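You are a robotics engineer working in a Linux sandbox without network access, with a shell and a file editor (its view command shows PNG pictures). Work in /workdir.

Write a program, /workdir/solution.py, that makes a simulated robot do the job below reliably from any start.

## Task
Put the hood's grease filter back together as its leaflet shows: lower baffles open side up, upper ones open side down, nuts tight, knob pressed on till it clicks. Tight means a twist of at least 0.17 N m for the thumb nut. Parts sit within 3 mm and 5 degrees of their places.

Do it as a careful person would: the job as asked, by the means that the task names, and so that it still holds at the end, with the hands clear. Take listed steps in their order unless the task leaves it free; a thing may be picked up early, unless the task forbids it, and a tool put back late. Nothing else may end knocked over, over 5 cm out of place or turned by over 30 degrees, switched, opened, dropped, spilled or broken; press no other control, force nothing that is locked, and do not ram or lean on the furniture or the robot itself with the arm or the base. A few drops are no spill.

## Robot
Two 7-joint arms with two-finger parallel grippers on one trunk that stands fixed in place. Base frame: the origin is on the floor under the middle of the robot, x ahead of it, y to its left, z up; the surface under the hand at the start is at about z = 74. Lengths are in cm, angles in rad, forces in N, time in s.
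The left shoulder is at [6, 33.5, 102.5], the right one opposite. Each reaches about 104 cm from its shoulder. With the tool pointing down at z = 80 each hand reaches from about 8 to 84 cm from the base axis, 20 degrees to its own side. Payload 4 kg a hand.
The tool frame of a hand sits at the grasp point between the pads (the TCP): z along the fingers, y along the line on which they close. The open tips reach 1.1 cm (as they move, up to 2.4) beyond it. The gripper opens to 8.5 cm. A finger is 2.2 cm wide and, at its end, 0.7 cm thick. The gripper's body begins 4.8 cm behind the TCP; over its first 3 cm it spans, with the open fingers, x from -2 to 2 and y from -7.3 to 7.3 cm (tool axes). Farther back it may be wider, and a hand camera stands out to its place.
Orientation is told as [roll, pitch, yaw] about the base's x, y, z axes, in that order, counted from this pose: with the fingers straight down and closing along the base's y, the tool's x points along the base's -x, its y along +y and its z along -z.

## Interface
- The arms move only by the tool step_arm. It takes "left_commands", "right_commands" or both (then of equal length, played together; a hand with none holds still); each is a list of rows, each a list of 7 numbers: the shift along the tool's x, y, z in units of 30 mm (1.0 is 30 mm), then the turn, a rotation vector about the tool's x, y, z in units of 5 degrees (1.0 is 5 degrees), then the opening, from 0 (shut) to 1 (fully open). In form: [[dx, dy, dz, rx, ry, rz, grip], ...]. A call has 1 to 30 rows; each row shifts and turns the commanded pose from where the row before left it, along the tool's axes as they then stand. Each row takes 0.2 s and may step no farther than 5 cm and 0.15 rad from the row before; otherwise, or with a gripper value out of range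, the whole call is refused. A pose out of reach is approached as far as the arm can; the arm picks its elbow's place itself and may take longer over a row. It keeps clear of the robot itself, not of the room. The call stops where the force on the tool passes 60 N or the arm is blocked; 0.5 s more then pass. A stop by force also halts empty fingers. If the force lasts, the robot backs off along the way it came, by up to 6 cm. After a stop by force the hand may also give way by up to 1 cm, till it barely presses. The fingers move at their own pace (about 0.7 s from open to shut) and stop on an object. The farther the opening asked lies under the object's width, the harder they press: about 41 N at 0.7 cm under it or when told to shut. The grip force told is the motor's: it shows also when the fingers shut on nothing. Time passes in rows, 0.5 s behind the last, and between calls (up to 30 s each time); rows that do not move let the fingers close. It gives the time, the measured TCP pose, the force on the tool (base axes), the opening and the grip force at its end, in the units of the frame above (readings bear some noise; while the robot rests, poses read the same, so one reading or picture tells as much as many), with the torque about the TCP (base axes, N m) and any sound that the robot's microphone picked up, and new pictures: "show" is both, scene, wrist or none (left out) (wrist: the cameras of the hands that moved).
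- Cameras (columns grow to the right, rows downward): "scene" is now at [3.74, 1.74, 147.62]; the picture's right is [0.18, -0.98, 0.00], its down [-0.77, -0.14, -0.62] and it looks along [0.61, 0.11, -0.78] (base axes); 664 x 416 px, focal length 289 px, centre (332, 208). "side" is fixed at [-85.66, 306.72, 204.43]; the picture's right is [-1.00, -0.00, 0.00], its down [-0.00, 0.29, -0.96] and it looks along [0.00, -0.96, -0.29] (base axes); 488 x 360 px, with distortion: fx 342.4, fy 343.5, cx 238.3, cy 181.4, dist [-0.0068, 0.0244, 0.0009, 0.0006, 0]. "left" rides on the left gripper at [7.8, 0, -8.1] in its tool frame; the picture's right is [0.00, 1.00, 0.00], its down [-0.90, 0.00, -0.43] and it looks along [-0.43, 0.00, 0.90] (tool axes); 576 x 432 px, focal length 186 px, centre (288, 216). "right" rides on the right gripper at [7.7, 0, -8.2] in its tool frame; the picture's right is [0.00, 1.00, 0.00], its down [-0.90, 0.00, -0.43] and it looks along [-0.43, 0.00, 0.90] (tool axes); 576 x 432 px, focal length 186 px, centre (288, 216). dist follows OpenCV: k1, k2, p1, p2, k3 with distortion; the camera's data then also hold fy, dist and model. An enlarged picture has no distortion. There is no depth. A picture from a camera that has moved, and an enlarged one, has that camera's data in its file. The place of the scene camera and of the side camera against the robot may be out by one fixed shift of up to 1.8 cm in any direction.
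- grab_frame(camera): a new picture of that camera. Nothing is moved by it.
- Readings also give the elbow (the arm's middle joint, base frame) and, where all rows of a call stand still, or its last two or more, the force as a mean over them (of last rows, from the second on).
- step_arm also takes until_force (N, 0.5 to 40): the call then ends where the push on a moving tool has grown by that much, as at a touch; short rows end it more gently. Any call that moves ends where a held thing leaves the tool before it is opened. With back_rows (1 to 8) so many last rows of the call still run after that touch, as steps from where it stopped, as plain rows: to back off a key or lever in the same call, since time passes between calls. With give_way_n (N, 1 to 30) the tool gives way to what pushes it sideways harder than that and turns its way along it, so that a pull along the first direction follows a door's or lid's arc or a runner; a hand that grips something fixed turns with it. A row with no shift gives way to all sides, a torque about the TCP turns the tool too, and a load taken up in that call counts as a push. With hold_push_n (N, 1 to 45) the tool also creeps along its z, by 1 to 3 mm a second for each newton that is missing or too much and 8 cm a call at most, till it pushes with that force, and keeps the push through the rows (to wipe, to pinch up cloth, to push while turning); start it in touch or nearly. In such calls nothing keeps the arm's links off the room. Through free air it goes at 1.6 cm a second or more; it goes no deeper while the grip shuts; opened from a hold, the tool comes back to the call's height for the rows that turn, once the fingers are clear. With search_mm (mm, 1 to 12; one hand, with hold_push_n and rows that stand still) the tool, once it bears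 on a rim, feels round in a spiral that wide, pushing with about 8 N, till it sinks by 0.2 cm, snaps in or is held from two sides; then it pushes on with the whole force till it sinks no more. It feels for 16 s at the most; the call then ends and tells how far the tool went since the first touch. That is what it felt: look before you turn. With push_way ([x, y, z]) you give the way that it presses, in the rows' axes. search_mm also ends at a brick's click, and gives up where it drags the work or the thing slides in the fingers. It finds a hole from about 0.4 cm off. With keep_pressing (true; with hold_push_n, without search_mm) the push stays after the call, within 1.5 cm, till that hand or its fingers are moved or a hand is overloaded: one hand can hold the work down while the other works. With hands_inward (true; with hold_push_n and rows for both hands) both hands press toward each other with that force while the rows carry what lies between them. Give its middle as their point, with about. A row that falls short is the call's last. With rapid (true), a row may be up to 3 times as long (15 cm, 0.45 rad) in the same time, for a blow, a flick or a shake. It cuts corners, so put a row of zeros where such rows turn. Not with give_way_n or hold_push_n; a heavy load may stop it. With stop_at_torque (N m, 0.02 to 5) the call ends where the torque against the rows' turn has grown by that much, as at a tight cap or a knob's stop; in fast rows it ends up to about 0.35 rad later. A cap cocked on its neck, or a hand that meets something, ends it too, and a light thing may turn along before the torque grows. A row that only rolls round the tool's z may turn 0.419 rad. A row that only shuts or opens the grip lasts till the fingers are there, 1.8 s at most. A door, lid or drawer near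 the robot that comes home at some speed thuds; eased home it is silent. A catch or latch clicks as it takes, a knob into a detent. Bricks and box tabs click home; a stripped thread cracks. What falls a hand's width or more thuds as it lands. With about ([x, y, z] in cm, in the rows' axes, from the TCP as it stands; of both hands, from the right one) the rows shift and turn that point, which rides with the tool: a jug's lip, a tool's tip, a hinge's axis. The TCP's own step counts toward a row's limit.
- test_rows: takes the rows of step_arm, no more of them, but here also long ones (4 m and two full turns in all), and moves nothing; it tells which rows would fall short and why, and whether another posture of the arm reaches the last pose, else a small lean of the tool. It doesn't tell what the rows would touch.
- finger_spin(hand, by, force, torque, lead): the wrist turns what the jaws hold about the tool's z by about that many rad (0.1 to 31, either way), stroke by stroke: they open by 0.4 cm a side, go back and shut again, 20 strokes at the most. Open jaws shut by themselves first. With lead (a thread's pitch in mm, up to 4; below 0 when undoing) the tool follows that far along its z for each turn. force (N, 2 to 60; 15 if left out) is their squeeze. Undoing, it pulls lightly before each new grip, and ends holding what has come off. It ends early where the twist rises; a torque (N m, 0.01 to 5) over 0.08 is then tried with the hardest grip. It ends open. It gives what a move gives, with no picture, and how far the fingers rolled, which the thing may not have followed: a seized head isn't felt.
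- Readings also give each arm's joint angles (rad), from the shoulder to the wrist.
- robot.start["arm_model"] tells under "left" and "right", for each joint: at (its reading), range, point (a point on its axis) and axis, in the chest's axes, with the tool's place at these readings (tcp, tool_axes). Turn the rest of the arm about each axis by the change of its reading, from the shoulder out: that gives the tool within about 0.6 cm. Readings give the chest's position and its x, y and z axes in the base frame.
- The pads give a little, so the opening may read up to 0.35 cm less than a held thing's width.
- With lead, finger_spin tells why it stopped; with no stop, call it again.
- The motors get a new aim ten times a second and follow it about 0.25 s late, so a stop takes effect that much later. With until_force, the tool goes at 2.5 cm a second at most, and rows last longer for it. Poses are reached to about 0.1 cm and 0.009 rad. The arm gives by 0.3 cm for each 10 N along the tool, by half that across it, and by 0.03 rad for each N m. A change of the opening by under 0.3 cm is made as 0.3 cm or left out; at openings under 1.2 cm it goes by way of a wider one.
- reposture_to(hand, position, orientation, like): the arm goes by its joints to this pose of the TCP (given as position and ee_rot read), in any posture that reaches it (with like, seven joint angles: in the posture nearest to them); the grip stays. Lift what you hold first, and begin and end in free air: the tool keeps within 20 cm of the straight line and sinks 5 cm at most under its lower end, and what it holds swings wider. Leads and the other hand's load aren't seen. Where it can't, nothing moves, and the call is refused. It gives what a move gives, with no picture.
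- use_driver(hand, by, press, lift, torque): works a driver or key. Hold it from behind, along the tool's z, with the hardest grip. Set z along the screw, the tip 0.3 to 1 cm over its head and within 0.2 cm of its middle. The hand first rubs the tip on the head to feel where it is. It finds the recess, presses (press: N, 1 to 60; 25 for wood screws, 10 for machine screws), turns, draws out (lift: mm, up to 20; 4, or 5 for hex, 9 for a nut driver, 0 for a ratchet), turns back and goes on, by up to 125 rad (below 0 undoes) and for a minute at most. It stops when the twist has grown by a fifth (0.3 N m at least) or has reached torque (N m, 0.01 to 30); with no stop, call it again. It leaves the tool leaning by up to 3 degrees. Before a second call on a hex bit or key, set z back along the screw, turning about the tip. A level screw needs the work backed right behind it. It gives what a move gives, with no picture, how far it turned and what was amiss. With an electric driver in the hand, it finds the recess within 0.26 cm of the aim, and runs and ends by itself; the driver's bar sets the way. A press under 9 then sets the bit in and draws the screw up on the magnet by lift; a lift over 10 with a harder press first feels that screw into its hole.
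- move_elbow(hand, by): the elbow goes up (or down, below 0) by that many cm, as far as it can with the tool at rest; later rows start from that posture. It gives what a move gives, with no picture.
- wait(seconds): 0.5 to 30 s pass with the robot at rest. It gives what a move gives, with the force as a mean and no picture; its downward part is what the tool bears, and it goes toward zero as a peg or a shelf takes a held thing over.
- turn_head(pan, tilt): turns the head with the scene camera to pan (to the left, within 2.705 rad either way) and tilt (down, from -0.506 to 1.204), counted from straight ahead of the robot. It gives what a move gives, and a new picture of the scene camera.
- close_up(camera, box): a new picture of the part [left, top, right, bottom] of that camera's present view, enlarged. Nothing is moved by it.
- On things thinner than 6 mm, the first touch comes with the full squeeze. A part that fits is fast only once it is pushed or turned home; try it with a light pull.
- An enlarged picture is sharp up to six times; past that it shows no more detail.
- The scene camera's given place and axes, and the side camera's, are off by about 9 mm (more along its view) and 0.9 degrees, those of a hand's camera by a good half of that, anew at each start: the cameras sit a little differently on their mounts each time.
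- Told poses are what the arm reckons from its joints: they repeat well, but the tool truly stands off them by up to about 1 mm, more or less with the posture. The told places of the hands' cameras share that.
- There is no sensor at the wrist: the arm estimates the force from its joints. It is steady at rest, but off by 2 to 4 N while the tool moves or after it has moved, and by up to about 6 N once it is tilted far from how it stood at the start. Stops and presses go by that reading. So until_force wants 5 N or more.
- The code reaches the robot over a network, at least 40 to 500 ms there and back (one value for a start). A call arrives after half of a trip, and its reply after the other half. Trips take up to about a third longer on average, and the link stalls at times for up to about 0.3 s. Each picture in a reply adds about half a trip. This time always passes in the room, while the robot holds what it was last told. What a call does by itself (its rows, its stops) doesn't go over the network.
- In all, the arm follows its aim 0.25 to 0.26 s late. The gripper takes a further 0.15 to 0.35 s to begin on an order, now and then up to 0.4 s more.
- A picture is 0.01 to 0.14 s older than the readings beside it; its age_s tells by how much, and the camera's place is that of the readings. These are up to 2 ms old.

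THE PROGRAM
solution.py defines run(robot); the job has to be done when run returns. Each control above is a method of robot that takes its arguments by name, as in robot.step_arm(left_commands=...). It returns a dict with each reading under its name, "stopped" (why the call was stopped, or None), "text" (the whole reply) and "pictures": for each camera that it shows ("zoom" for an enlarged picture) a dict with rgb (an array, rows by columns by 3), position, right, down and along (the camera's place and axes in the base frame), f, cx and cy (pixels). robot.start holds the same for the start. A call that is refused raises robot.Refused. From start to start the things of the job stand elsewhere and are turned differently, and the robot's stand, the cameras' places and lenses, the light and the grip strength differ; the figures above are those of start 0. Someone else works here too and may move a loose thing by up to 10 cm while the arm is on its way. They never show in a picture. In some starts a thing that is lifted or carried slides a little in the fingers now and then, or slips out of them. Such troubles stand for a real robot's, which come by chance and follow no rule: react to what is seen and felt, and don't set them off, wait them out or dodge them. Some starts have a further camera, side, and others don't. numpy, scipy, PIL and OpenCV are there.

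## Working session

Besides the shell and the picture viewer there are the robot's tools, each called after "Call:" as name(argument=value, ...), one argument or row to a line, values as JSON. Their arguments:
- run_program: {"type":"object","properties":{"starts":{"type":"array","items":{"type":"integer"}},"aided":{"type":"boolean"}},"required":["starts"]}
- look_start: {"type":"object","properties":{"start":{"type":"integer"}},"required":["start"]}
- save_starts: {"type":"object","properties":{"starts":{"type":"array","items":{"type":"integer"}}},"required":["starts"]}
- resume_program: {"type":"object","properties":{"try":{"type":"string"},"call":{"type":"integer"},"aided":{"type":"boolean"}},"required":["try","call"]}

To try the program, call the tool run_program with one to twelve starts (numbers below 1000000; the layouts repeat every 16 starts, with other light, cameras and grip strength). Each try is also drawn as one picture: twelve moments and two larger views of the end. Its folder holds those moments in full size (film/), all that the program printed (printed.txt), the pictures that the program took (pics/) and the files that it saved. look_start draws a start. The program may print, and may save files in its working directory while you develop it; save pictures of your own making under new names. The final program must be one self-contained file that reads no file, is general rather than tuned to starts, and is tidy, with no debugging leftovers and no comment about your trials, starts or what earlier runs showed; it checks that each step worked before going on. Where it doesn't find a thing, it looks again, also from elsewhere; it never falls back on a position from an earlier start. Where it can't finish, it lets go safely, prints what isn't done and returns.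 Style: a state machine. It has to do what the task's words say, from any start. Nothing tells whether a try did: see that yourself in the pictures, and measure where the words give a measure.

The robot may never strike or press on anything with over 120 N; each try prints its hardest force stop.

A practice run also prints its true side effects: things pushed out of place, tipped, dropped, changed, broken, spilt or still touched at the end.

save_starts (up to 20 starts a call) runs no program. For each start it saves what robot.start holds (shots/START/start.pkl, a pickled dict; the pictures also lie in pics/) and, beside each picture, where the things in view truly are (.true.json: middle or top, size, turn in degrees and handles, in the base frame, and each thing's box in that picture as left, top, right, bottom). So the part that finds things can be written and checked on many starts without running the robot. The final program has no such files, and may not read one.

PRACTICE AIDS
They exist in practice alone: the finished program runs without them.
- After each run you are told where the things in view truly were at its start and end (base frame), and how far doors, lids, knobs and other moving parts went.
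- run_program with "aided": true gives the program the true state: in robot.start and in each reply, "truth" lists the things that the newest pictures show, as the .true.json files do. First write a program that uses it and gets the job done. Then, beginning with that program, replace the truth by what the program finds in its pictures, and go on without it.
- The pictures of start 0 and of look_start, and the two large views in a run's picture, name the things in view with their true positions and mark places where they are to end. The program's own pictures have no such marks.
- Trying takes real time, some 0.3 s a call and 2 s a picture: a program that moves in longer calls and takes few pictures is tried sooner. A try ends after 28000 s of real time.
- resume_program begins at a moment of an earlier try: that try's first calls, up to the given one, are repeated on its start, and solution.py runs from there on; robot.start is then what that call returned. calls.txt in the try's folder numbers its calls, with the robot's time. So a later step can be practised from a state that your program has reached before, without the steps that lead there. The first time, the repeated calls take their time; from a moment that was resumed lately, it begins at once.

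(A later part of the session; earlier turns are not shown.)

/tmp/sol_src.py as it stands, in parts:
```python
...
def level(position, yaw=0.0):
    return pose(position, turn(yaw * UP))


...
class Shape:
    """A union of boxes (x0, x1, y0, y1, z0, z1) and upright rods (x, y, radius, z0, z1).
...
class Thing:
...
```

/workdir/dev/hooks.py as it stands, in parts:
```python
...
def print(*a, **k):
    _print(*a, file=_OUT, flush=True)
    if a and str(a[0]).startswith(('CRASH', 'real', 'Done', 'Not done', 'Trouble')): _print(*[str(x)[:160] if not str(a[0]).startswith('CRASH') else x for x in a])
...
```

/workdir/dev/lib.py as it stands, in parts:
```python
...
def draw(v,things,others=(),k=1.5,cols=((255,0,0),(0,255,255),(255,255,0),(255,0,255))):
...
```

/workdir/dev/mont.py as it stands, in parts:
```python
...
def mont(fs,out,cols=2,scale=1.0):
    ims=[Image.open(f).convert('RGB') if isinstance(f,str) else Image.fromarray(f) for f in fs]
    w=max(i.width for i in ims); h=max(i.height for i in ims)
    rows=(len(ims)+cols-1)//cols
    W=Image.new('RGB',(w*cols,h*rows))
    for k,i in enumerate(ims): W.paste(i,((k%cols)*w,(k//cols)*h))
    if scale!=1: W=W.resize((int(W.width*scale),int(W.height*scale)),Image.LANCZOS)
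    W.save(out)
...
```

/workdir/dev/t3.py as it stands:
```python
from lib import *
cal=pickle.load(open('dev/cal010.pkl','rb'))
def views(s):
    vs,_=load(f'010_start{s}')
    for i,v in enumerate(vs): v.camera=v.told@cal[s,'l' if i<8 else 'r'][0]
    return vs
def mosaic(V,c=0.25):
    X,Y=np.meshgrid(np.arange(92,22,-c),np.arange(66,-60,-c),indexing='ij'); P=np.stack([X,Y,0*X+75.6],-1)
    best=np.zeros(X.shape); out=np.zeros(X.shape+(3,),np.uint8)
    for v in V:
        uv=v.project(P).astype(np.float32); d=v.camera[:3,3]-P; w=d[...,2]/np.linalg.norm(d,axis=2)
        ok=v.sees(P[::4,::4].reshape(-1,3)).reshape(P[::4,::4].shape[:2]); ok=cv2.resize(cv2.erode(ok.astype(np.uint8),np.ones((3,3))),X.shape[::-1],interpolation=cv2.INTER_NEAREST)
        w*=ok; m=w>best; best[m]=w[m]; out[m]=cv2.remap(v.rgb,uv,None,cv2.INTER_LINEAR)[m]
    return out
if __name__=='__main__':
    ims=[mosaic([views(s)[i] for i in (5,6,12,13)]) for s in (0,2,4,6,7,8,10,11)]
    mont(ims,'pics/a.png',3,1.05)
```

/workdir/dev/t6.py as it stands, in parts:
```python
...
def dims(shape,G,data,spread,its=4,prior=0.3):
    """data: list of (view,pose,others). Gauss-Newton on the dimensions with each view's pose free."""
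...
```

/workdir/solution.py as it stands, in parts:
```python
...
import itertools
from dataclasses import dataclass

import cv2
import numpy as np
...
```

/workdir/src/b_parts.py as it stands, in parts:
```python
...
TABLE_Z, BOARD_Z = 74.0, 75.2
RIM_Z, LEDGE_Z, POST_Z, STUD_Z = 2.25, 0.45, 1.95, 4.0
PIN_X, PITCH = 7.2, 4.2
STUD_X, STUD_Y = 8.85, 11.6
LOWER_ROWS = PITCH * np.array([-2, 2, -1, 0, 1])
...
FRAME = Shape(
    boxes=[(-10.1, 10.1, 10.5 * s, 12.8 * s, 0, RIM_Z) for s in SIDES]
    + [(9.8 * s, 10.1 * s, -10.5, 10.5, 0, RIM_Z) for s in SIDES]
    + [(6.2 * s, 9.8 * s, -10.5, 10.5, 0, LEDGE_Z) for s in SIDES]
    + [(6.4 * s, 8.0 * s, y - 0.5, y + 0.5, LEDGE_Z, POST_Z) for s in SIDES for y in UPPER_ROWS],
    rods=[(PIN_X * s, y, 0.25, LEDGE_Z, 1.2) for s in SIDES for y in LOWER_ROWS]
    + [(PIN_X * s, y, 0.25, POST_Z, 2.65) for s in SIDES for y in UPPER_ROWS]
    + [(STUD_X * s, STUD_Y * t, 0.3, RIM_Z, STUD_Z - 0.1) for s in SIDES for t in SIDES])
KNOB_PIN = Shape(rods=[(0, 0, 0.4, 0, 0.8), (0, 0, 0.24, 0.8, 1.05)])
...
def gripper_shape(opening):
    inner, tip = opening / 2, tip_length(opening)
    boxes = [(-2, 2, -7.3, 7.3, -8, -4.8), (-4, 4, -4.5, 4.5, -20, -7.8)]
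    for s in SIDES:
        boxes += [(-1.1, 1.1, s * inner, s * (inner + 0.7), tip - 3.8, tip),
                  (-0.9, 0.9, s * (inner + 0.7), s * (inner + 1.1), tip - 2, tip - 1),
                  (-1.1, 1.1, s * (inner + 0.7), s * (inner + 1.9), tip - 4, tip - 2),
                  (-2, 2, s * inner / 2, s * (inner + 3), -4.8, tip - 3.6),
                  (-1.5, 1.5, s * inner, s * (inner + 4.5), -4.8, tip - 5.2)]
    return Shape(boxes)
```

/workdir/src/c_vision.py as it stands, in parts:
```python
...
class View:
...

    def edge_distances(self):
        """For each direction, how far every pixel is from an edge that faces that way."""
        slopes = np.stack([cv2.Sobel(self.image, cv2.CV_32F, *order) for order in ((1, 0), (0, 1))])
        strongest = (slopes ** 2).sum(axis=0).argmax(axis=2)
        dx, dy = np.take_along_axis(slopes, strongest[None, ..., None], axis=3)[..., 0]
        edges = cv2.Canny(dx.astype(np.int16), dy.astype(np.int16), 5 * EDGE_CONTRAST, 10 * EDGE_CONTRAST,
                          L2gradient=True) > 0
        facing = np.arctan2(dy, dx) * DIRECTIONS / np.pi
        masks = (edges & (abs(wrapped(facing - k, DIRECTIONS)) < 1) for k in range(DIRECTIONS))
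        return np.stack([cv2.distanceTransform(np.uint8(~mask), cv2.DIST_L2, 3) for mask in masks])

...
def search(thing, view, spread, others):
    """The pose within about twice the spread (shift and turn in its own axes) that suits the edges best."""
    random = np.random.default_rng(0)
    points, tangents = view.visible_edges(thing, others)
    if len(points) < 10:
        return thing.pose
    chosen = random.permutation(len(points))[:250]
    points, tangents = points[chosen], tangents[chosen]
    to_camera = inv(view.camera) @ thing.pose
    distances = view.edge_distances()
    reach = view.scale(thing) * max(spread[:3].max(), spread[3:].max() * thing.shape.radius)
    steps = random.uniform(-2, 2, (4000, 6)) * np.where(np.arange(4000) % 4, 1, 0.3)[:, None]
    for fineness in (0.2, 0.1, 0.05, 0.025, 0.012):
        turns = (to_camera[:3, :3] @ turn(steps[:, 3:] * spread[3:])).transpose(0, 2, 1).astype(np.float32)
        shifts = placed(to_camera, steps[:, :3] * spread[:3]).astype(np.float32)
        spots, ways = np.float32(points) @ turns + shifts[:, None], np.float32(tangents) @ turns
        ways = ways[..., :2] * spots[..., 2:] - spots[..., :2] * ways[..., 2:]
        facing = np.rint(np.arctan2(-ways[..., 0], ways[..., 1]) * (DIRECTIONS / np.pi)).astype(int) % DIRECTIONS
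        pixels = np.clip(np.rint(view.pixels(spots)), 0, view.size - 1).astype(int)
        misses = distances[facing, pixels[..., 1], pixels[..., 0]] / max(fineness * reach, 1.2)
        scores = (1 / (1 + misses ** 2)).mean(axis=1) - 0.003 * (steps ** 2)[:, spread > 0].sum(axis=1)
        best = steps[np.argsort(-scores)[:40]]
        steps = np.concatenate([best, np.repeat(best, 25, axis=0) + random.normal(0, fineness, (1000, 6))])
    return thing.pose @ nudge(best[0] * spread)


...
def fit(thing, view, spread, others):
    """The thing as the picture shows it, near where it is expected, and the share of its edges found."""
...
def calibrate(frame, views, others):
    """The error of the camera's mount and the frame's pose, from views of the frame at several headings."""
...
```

```bash
cd /workdir && python3 - <<'E'
p='src/b_parts.py'; s=open(p).read()
s=s.replace("RIM_Z, LEDGE_Z, POST_Z, STUD_Z = 2.25, 0.45, 1.95, 4.0","RIM_Z, LEDGE_Z, POST_Z, STUD_Z = 2.2, 0.4, 1.9, 4.0").replace("STUD_X, STUD_Y = 8.85, 11.6","STUD_X, STUD_Y = 8.81, 11.6")
s=s.replace("(-10.1, 10.1, 10.5 * s, 12.8 * s, 0, RIM_Z)","(-10.08, 10.08, 10.48 * s, 12.75 * s, 0, RIM_Z)").replace("(9.8 * s, 10.1 * s, -10.5, 10.5, 0, RIM_Z)","(9.77 * s, 10.08 * s, -10.48, 10.48, 0, RIM_Z)").replace("(6.2 * s, 9.8 * s, -10.5, 10.5, 0, LEDGE_Z)","(6.2 * s, 9.77 * s, -10.48, 10.48, 0, LEDGE_Z)")
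s=s.replace("0.25, LEDGE_Z, 1.2)","0.25, LEDGE_Z, 1.15)").replace("POST_Z, 2.65)","POST_Z, 2.6)").replace("0.3, RIM_Z, STUD_Z - 0.1)","0.285, RIM_Z, STUD_Z - 0.13)")
s=s.replace("""                  (-0.9, 0.9, s * (inner + 0.7), s * (inner + 1.1), tip - 2, tip - 1),
""","""                  (-0.75, 0.75, s * (inner + 0.7), s * (inner + 0.95), tip - 1.4, tip - 1),
                  (-0.75, 0.75, s * (inner + 0.7), s * (inner + 1.35), tip - 2, tip - 1.4),
""")
open(p,'w').write(s)
p='src/c_vision.py'; s=open(p).read()
s=s.replace("    def edge_distances(self):","    @cached_property\n    def edge_distances(self):").replace("view.edge_distances()","view.edge_distances")
open(p,'w').write(s)
p='src/a_geometry.py'; s=open(p).read()
s=s.replace("from dataclasses import dataclass\n","from dataclasses import dataclass\nfrom functools import cached_property\n"); open(p,'w').write(s)
E
cat > dev/t7.py <<'E'
from t6 import *
a=old('005'); F=S.Thing(S.FRAME,S.level([70.5,1.5,75.2]))
m,P,ok=S.calibrate(F,[a[i] for i in (1,3,7,9,11,13,15)],[]); fix=six(m); print(fix,six(P),ok)
b,c,d,e=old('006',fix),old('007',fix),old('008',fix),old('009',fix)
def nut(g): return S.Shape(rods=[(0,0,g['rc'],0,g['z0']),(0,0,g['R'],g['z0'],g['z1'])],holes=[(0,0,g['rb'],g['z1'])])
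data=[(b[1],S.level([42.8,-.1,74]),[]),(b[3],S.level([50.8,8.5,75.2]),[]),(b[8],S.level([50.8,8.5,75.2]),[]),(b[9],S.level([42.8,-.1,74]),[]),(b[6],S.level([50.8,8.5,75.2]),[]),(c[5],S.level([50.8,8.5,75.2]),[]),(d[4],S.level([50.8,8.5,75.2]),[]),(b[26],S.level([50.8,8.5,75.2]),[])]
g,data=dims(nut,dict(rc=.7,z0=.5,R=1.22,z1=1.4,rb=.325),data,(.15,.15,.01,0,0,0))
ims=[]
for v,T,_ in data:
    t,q=S.fit(S.Thing(nut(g),T),v,(.1,.1,.3,0,0,0),[]); print(round(v.focal),six(T)[:3],six(t.pose)[:3],round(q,2))
for i in (0,2,5): ims.append(draw(data[i][0],[S.Thing(nut(g),data[i][1])],k=1))
def knob(g): return S.Shape(rods=[(0,0,g['rs'],0,g['z0']),(0,0,g['R'],g['z0'],g['z1'])])
K=S.level([41.56,12.2,74]); data=[(b[i],K,[]) for i in (2,5,12,10)]
g,data=dims(knob,dict(rs=.8,z0=1.6,R=1.15,z1=2.45),data,(.15,.15,.01,0,0,0))
for v,T,_ in data:
    t,q=S.fit(S.Thing(knob(g),T),v,(.1,.1,.3,0,0,0),[]); print(round(v.focal),six(T)[:3],six(t.pose)[:3],round(q,2))
for i in (0,1,2): ims.append(draw(data[i][0],[S.Thing(knob(g),data[i][1])],k=1))
def low(g): return S.Shape(boxes=[(-g['L'],g['L'],g['wi']*s,g['w']*s,0,g['h']) for s in(-1,1)]+[(-g['L'],g['L'],-g['wi'],g['wi'],0,g['t'])],holes=[(g['px']*s,0,g['r'],g['t']) for s in(-1,1)])
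def up(g): return S.Shape(boxes=[(-g['L'],g['L'],1.35*s,g['w']*s,0,g['h']) for s in(-1,1)]+[(-g['L'],g['L'],-1.35,1.35,g['h']-.15,g['h'])],holes=[(g['px']*s,0,g['r'],g['h']) for s in(-1,1)])
a=old('005',fix)
data=[(v,S.level([70,y,75.2]),[F]) for v in (a[19],a[21],b[18],b[19],b[24],c[0]) for y in (19,24.6)]
g,data=dims(low,dict(L=9.5,wi=1.35,w=1.5,h=1.2,t=.15,px=7.2,r=.325),data,(.15,.15,.01,0,0,.01)); ims.append(draw(data[6][0],[S.Thing(low(g),data[6][1])],[F],k=1))
data=[(v,S.level([70,y,75.2]),[F]) for v in (b[13],b[17],a[8],c[4]) for y in (-16,-21.8)]
g,data=dims(up,dict(L=9.5,w=1.5,h=1.2,px=7.2,r=.325),data,(.15,.15,.01,0,0,.01)); ims.append(draw(data[2][0],[S.Thing(up(g),data[2][1])],[F],k=1))
def bar(g): return S.Shape(boxes=[(-g['L'],g['L'],-g['w'],g['w'],0,g['h'])],holes=[(g['px']*s,0,g['r'],g['h']) for s in(-1,1)])
data=[(v,S.level([56.2,16.5,75.2],np.pi/2),[F]) for v in (c[0],c[1],b[24],b[18],b[7],d[0])]
g,data=dims(bar,dict(L=12.8,w=.9,h=.9,px=11.6,r=.4),data,(.15,.15,.01,0,0,.01)); ims.append(draw(data[0][0],[S.Thing(bar(g),data[0][1])],[F],k=1))
mont(ims,'pics/a.png',3,.9)
E
time python3 dev/t7.py
```

```text
[ 0.098 -0.403  0.34   0.001 -0.008 -0.001] [70.483  1.535 75.204  0.    -0.001  0.002] True
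{'rc': 0.707, 'z0': 0.502, 'R': 1.233, 'z1': 1.399, 'rb': 0.32}
1113 [42.8   -0.099 74.004] [42.764 -0.09  74.025] 0.98
1113 [50.788  8.521 75.204] [50.757  8.514 75.214] 0.99
1113 [50.767  8.515 75.201] [50.764  8.515 75.197] 0.95
1113 [42.8 -0.1 74. ] [42.8 -0.1 74. ] 0.0
1113 [50.748  8.538 75.204] [50.726  8.538 75.211] 1.0
742 [50.791  8.501 75.2  ] [50.748  8.498 75.148] 0.98
742 [50.789  8.525 75.2  ] [50.764  8.526 75.172] 1.0
1113 [50.8  8.5 75.2] [50.8  8.5 75.2] 0.0
{'rs': 0.795, 'z0': 1.503, 'R': 1.149, 'z1': 2.412}
1113 [41.575 12.218 73.995] [41.58  12.221 73.993] 0.86
1113 [41.555 12.225 73.998] [41.558 12.226 73.996] 0.79
1113 [41.561 12.218 73.997] [41.555 12.219 73.99 ] 0.9
1113 [41.56 12.2  74.  ] [41.56 12.2  74.  ] 0.0
{'L': 9.551, 'wi': 1.316, 'w': 1.49, 'h': 1.153, 't': 0.145, 'px': 7.249, 'r': 0.3}
{'L': 9.536, 'w': 1.523, 'h': 1.121, 'px': 7.22, 'r': 0.202}
{'L': 12.785, 'w': 0.873, 'h': 0.837, 'px': 11.617, 'r': 0.359}
real	0m31.382s
user	0m31.273s
sys	0m0.930s
```

View /workdir/pics/a.png

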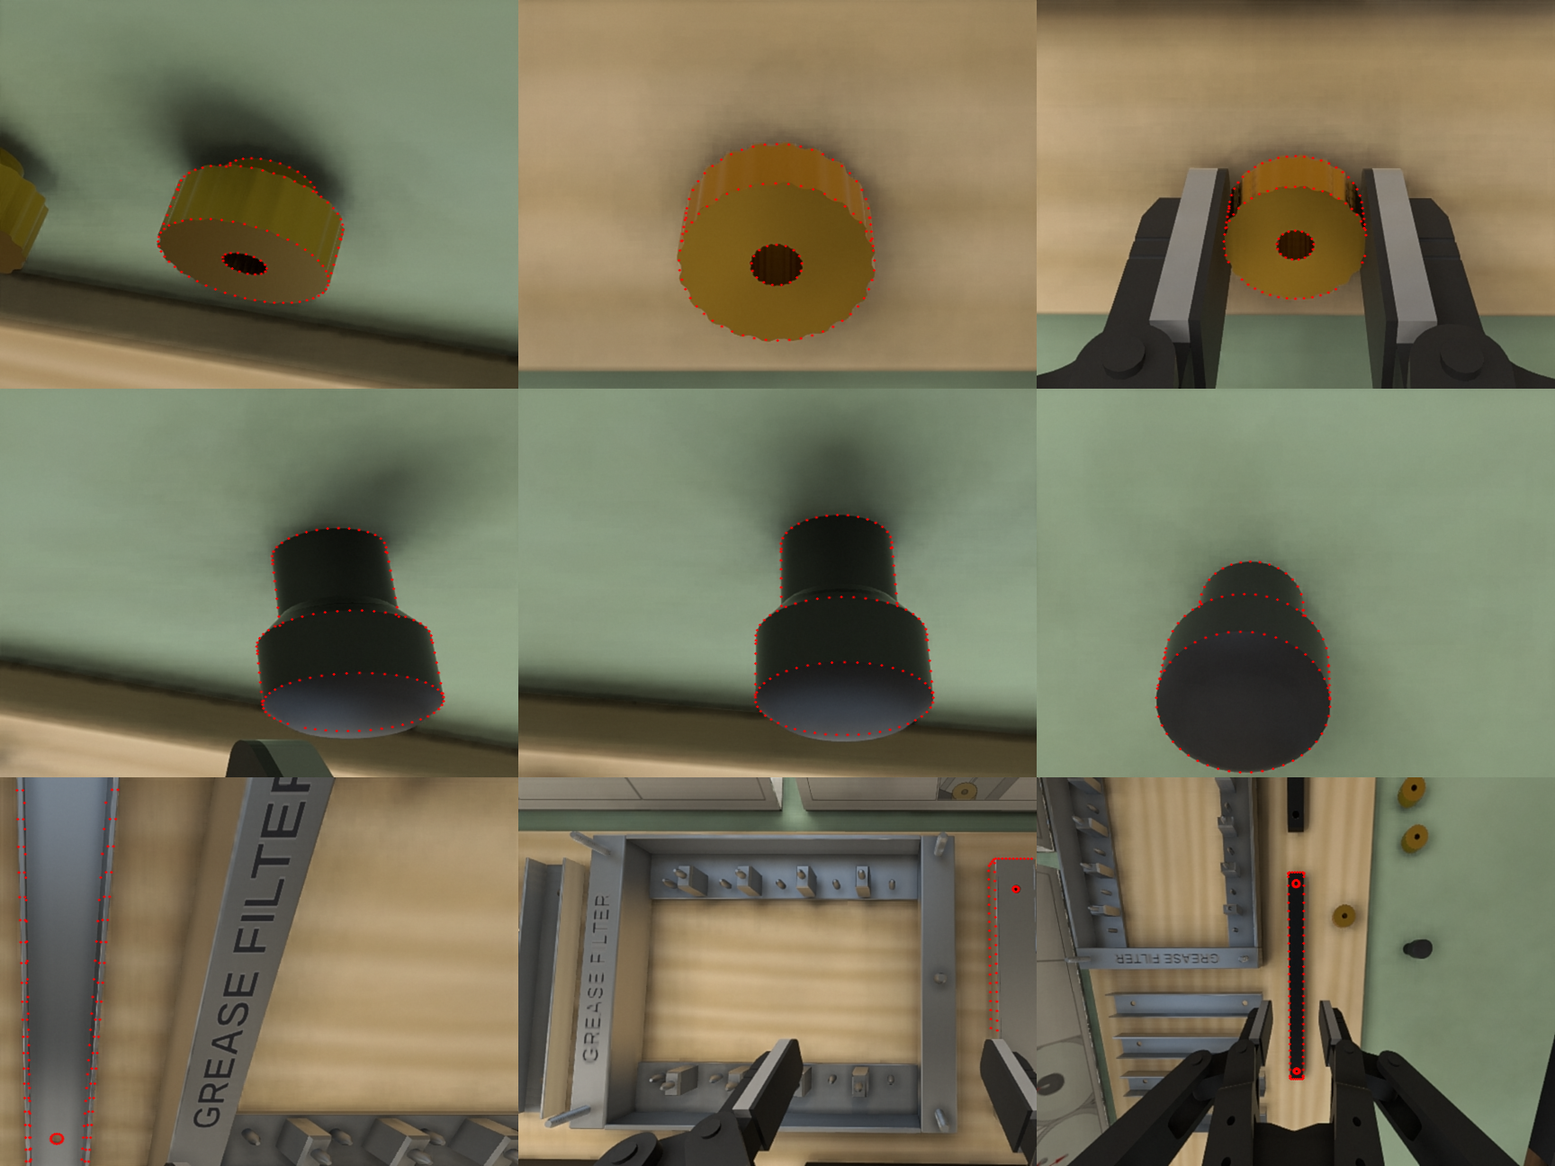

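```bash
cd /workdir && ls -la . src dev && cat src/a_geometry.py src/b_parts.py
```

```text
.:
total 68
drwxr-xr-x  8 agent agent  4096 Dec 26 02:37 .
drwxr-xr-x 22 root  root   4096 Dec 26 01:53 ..
drwxr-xr-x  2 agent agent  4096 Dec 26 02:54 dev
drwxr-xr-x  2 agent agent  4096 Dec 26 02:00 pics
drwxr-xr-x 18 agent agent  4096 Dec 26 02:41 runs
drwxr-xr-x 18 agent agent  4096 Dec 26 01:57 shots
-rw-r--r--  1 agent agent 28246 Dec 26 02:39 solution.py
drwxr-xr-x  2 agent agent  4096 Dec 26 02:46 src
drwxr-xr-x  3 agent agent  4096 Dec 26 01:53 start0
-rw-r--r--  1 agent agent   532 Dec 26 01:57 summ.py

dev:
total 92
drwxr-xr-x 2 agent agent 4096 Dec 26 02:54 .
drwxr-xr-x 8 agent agent 4096 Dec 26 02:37 ..
-rw-r--r-- 1 agent agent 1997 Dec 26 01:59 base0.py
-rw-r--r-- 1 agent agent 2336 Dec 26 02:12 base1.py
-rw-r--r-- 1 agent agent  396 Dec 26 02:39 build.py
-rw-r--r-- 1 agent agent 5374 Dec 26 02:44 cal010.pkl
-rw-r--r-- 1 agent agent 3265 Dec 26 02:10 geo.py
-rw-r--r-- 1 agent agent 2136 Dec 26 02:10 geo_cams.pkl
-rw-r--r-- 1 agent agent 2968 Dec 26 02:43 hooks.py
-rw-r--r-- 1 agent agent 2025 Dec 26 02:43 lib.py
-rw-r--r-- 1 agent agent 2907 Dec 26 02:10 meas.py
-rw-r--r-- 1 agent agent  561 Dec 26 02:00 mont.py
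-rw-r--r-- 1 agent agent  524 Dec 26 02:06 mounts.py
-rw-r--r-- 1 agent agent  848 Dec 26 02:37 t1.py
-rw-r--r-- 1 agent agent  643 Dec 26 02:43 t2.py
-rw-r--r-- 1 agent agent  936 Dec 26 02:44 t3.py
-rw-r--r-- 1 agent agent 1646 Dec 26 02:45 t4.py
-rw-r--r-- 1 agent agent 1503 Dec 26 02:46 t5.py
-rw-r--r-- 1 agent agent 2746 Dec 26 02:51 t6.py
-rw-r--r-- 1 agent agent 2690 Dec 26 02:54 t7.py
-rw-r--r-- 1 agent agent 2165 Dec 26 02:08 vis0.py
-rw-r--r-- 1 agent agent 1728 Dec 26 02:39 x1.py

src:
total 48
drwxr-xr-x 2 agent agent 4096 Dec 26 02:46 .
drwxr-xr-x 8 agent agent 4096 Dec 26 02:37 ..
-rw-r--r-- 1 agent agent 6356 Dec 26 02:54 a_geometry.py
-rw-r--r-- 1 agent agent 2498 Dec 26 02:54 b_parts.py
-rw-r--r-- 1 agent agent 9325 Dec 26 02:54 c_vision.py
-rw-r--r-- 1 agent agent 5375 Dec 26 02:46 d_survey.py
-rw-r--r-- 1 agent agent 5771 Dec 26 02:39 e_arm.py
"""Puts the hood's grease filter back together as its leaflet shows.

The parts are found with the hand cameras, by fitting edge models to the pictures. The far studs
lie beyond the reach of an upright hand, so the loose frame is drawn nearer for the work and pushed
back afterwards. Lengths are in cm, angles in rad, forces in N; poses are 4 x 4 matrices.
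"""
import itertools
from dataclasses import dataclass
from functools import cached_property

import cv2
import numpy as np
from numpy.linalg import inv, norm
from scipy.spatial.transform import Rotation

SIDES = (-1, 1)
UP = np.array([0.0, 0.0, 1.0])


# ------------------------------------------------------------------ poses

def turn(vector):
    return Rotation.from_rotvec(vector).as_matrix()


def turn_vector(axes):
    return Rotation.from_matrix(axes[:3, :3]).as_rotvec()


def pose(position=(0, 0, 0), axes=np.eye(3)):
    matrix = np.eye(4)
    matrix[:3, :3], matrix[:3, 3] = axes, position
    return matrix


def level(position, yaw=0.0):
    return pose(position, turn(yaw * UP))


def nudge(step):
    """The pose made of a shift (first three numbers) and a rotation vector (last three)."""
    return pose(step[:3], turn(step[3:]))


def placed(matrix, points):
    return np.asarray(points) @ matrix[:3, :3].T + matrix[:3, 3]


def raised(matrix, height):
    return pose(height * UP) @ matrix


def yaw_of(matrix):
    return np.arctan2(matrix[1, 0], matrix[0, 0])


def tilt_of(matrix):
    return np.arccos(np.clip(matrix[2, 2], -1, 1))


def wrapped(angle, period=2 * np.pi):
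    return (angle + period / 2) % period - period / 2


# ------------------------------------------------------------------ shapes

class Shape:
    """A union of boxes (x0, x1, y0, y1, z0, z1) and upright rods (x, y, radius, z0, z1).

    Holes (x, y, radius, z) only add their rims to the edges that a camera can see.
    """

    def __init__(self, boxes=(), rods=(), holes=()):
        self.boxes = np.sort(np.reshape(boxes, (-1, 3, 2)), axis=2)
        self.rods = np.reshape(rods, (-1, 5))
        rims = [self._ring(x, y, radius, z) for x, y, radius, *ends in rods for z in ends]
        edges = np.concatenate([*self._box_edges(), *rims])
        points, _, first, second = edges.transpose(1, 0, 2)
        filled = sum(self.contains(points + 0.01 * (a * first + b * second)).astype(int)
                     for a in SIDES for b in SIDES)
        edges = np.concatenate([edges[filled % 2 == 1], *(self._ring(*hole) for hole in holes)])
        self.points, self.tangents = edges[:, 0], edges[:, 1]
        self.radius = norm(self.points, axis=1).max()

    def _box_edges(self):
        axes = np.eye(3)
        for box, (i, j, k) in itertools.product(self.boxes, ((0, 1, 2), (1, 2, 0), (2, 0, 1))):
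            length = box[i, 1] - box[i, 0]
            count = int(np.clip(length / 0.25, 1, 28))
            for a, b in itertools.product(box[j], box[k]):
                along = box[i, 0] + length * (np.arange(count) + 0.5) / count
                points = np.outer(along, axes[i]) + a * axes[j] + b * axes[k]
                yield np.stack(np.broadcast_arrays(points, axes[i], axes[j], axes[k]), axis=1)

    @staticmethod
    def _ring(x, y, radius, z):
        angles = np.linspace(0, 2 * np.pi, int(6 + 36 * radius), endpoint=False)
        outward = np.stack([np.cos(angles), np.sin(angles), 0 * angles], axis=1)
        parts = [x, y, z] + radius * outward, np.cross(UP, outward), outward, UP
        return np.stack(np.broadcast_arrays(*parts), axis=1)

    def edges(self, eye):
        """Points and tangents of the edges, with the rods' outlines as they show from the eye."""
        points, tangents = [self.points], [self.tangents]
        for x, y, radius, low, high in self.rods:
            bearing = np.arctan2(eye[1] - y, eye[0] - x)
            half = np.arccos(radius / max(np.hypot(eye[0] - x, eye[1] - y), radius))
            heights = np.arange(low + 0.1, high - 0.05, 0.15)
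            for angle in (bearing - half, bearing + half):
                foot = [x + radius * np.cos(angle), y + radius * np.sin(angle), 0]
                points.append(foot + np.outer(heights, UP))
                tangents.append(np.tile(UP, (len(heights), 1)))
        return np.concatenate(points), np.concatenate(tangents)

    def distance(self, points):
        """Signed distance of each point from the shape."""
        points = np.asarray(points)[:, None]
        beyond_boxes = np.maximum(self.boxes[..., 0] - points, points - self.boxes[..., 1])
        radial = norm(points[..., :2] - self.rods[:, :2], axis=2) - self.rods[:, 2]
        axial = np.maximum(self.rods[:, 3] - points[..., 2], points[..., 2] - self.rods[:, 4])
        beyond = np.concatenate([beyond_boxes, np.stack([radial, axial, np.minimum(axial, 0)], 2)], 1)
        outside = norm(np.maximum(beyond, 0), axis=2)
        return np.where(outside > 0, outside, beyond.max(axis=2)).min(axis=1)

    def contains(self, points):
        return self.distance(points) <= 0

    def hides(self, points, eye, skin=0.02):
        """Which of the points the shape hides from the eye."""
        points = points[:, None]
        way = eye - points + 1e-9
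        ends = (self.boxes[..., 0] + skin - points) / way, (self.boxes[..., 1] - skin - points) / way
        enter, leave = np.minimum(*ends).max(axis=2), np.maximum(*ends).min(axis=2)
        offset, flat = points[..., :2] - self.rods[:, :2], way[..., :2]
        speed = (flat ** 2).sum(axis=2)
        middle = -(offset * flat).sum(axis=2) / speed
        slack = middle ** 2 - ((offset ** 2).sum(axis=2) - (self.rods[:, 2] - skin) ** 2) / speed
        half = np.sqrt(np.maximum(slack, 0))
        ends = [(z - points[..., 2]) / way[..., 2] for z in (self.rods[:, 3] + skin, self.rods[:, 4] - skin)]
        enter = np.hstack([enter, np.maximum(middle - half, np.minimum(*ends))])
        leave = np.hstack([leave, np.minimum(middle + half, np.maximum(*ends))])
        return ((enter < leave) & (leave > 0) & (enter < 1)).any(axis=1)


@dataclass(eq=False)
class Thing:
    shape: Shape
    pose: np.ndarray

    @property
    def position(self):
        return self.pose[:3, 3]

    def points(self):
        return placed(self.pose, self.shape.points)

    def distance(self, points):
        return self.shape.distance(placed(inv(self.pose), points))


# Every part has its origin under its middle as it lies in the filter, and its length along x.
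# The frame's x runs along the baffles.
TABLE_Z, BOARD_Z = 74.0, 75.2
RIM_Z, LEDGE_Z, POST_Z, STUD_Z = 2.2, 0.4, 1.9, 4.0
PIN_X, PITCH = 7.2, 4.2
STUD_X, STUD_Y = 8.81, 11.6
LOWER_ROWS = PITCH * np.array([-2, 2, -1, 0, 1])
UPPER_ROWS = PITCH * np.array([1.5, 0.5, -0.5, -1.5])

FRAME = Shape(
    boxes=[(-10.08, 10.08, 10.48 * s, 12.75 * s, 0, RIM_Z) for s in SIDES]
    + [(9.77 * s, 10.08 * s, -10.48, 10.48, 0, RIM_Z) for s in SIDES]
    + [(6.2 * s, 9.77 * s, -10.48, 10.48, 0, LEDGE_Z) for s in SIDES]
    + [(6.4 * s, 8.0 * s, y - 0.5, y + 0.5, LEDGE_Z, POST_Z) for s in SIDES for y in UPPER_ROWS],
    rods=[(PIN_X * s, y, 0.25, LEDGE_Z, 1.15) for s in SIDES for y in LOWER_ROWS]
    + [(PIN_X * s, y, 0.25, POST_Z, 2.6) for s in SIDES for y in UPPER_ROWS]
    + [(STUD_X * s, STUD_Y * t, 0.285, RIM_Z, STUD_Z - 0.13) for s in SIDES for t in SIDES])
KNOB_PIN = Shape(rods=[(0, 0, 0.4, 0, 0.8), (0, 0, 0.24, 0.8, 1.05)])
FLANGES = [(-9.5, 9.5, 1.35 * s, 1.5 * s, 0, 1.2) for s in SIDES]
LOWER = Shape(boxes=FLANGES + [(-9.5, 9.5, -1.35, 1.35, 0, 0.15)],
              holes=[(PIN_X * s, 0, 0.325, 0.15) for s in SIDES])
UPPER = Shape(boxes=FLANGES + [(-9.5, 9.5, -1.35, 1.35, 1.05, 1.2)],
              holes=[(PIN_X * s, 0, 0.325, 1.2) for s in SIDES])
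BAR = Shape(boxes=[(-12.8, 12.8, -0.9, 0.9, 0, 0.9)], holes=[(STUD_Y * s, 0, 0.4, 0.9) for s in SIDES])
NUT = Shape(rods=[(0, 0, 0.7, 0, 0.5), (0, 0, 1.22, 0.5, 1.4)], holes=[(0, 0, 0.325, z) for z in (0, 1.4)])
KNOB = Shape(rods=[(0, 0, 0.8, 0, 1.6), (0, 0, 1.15, 1.6, 2.45)])


def tip_length(opening):
    """How far the fingertips reach beyond the TCP at this opening."""
    return np.sqrt(5.75 ** 2 - (opening / 2 - 0.55) ** 2) - 3.3


def gripper_shape(opening):
    inner, tip = opening / 2, tip_length(opening)
    boxes = [(-2, 2, -7.3, 7.3, -8, -4.8), (-4, 4, -4.5, 4.5, -20, -7.8)]
    for s in SIDES:
        boxes += [(-1.1, 1.1, s * inner, s * (inner + 0.7), tip - 3.8, tip),
                  (-0.75, 0.75, s * (inner + 0.7), s * (inner + 0.95), tip - 1.4, tip - 1),
                  (-0.75, 0.75, s * (inner + 0.7), s * (inner + 1.35), tip - 2, tip - 1.4),
                  (-1.1, 1.1, s * (inner + 0.7), s * (inner + 1.9), tip - 4, tip - 2),
                  (-2, 2, s * inner / 2, s * (inner + 3), -4.8, tip - 3.6),
                  (-1.5, 1.5, s * inner, s * (inner + 4.5), -4.8, tip - 5.2)]
    return Shape(boxes)
```

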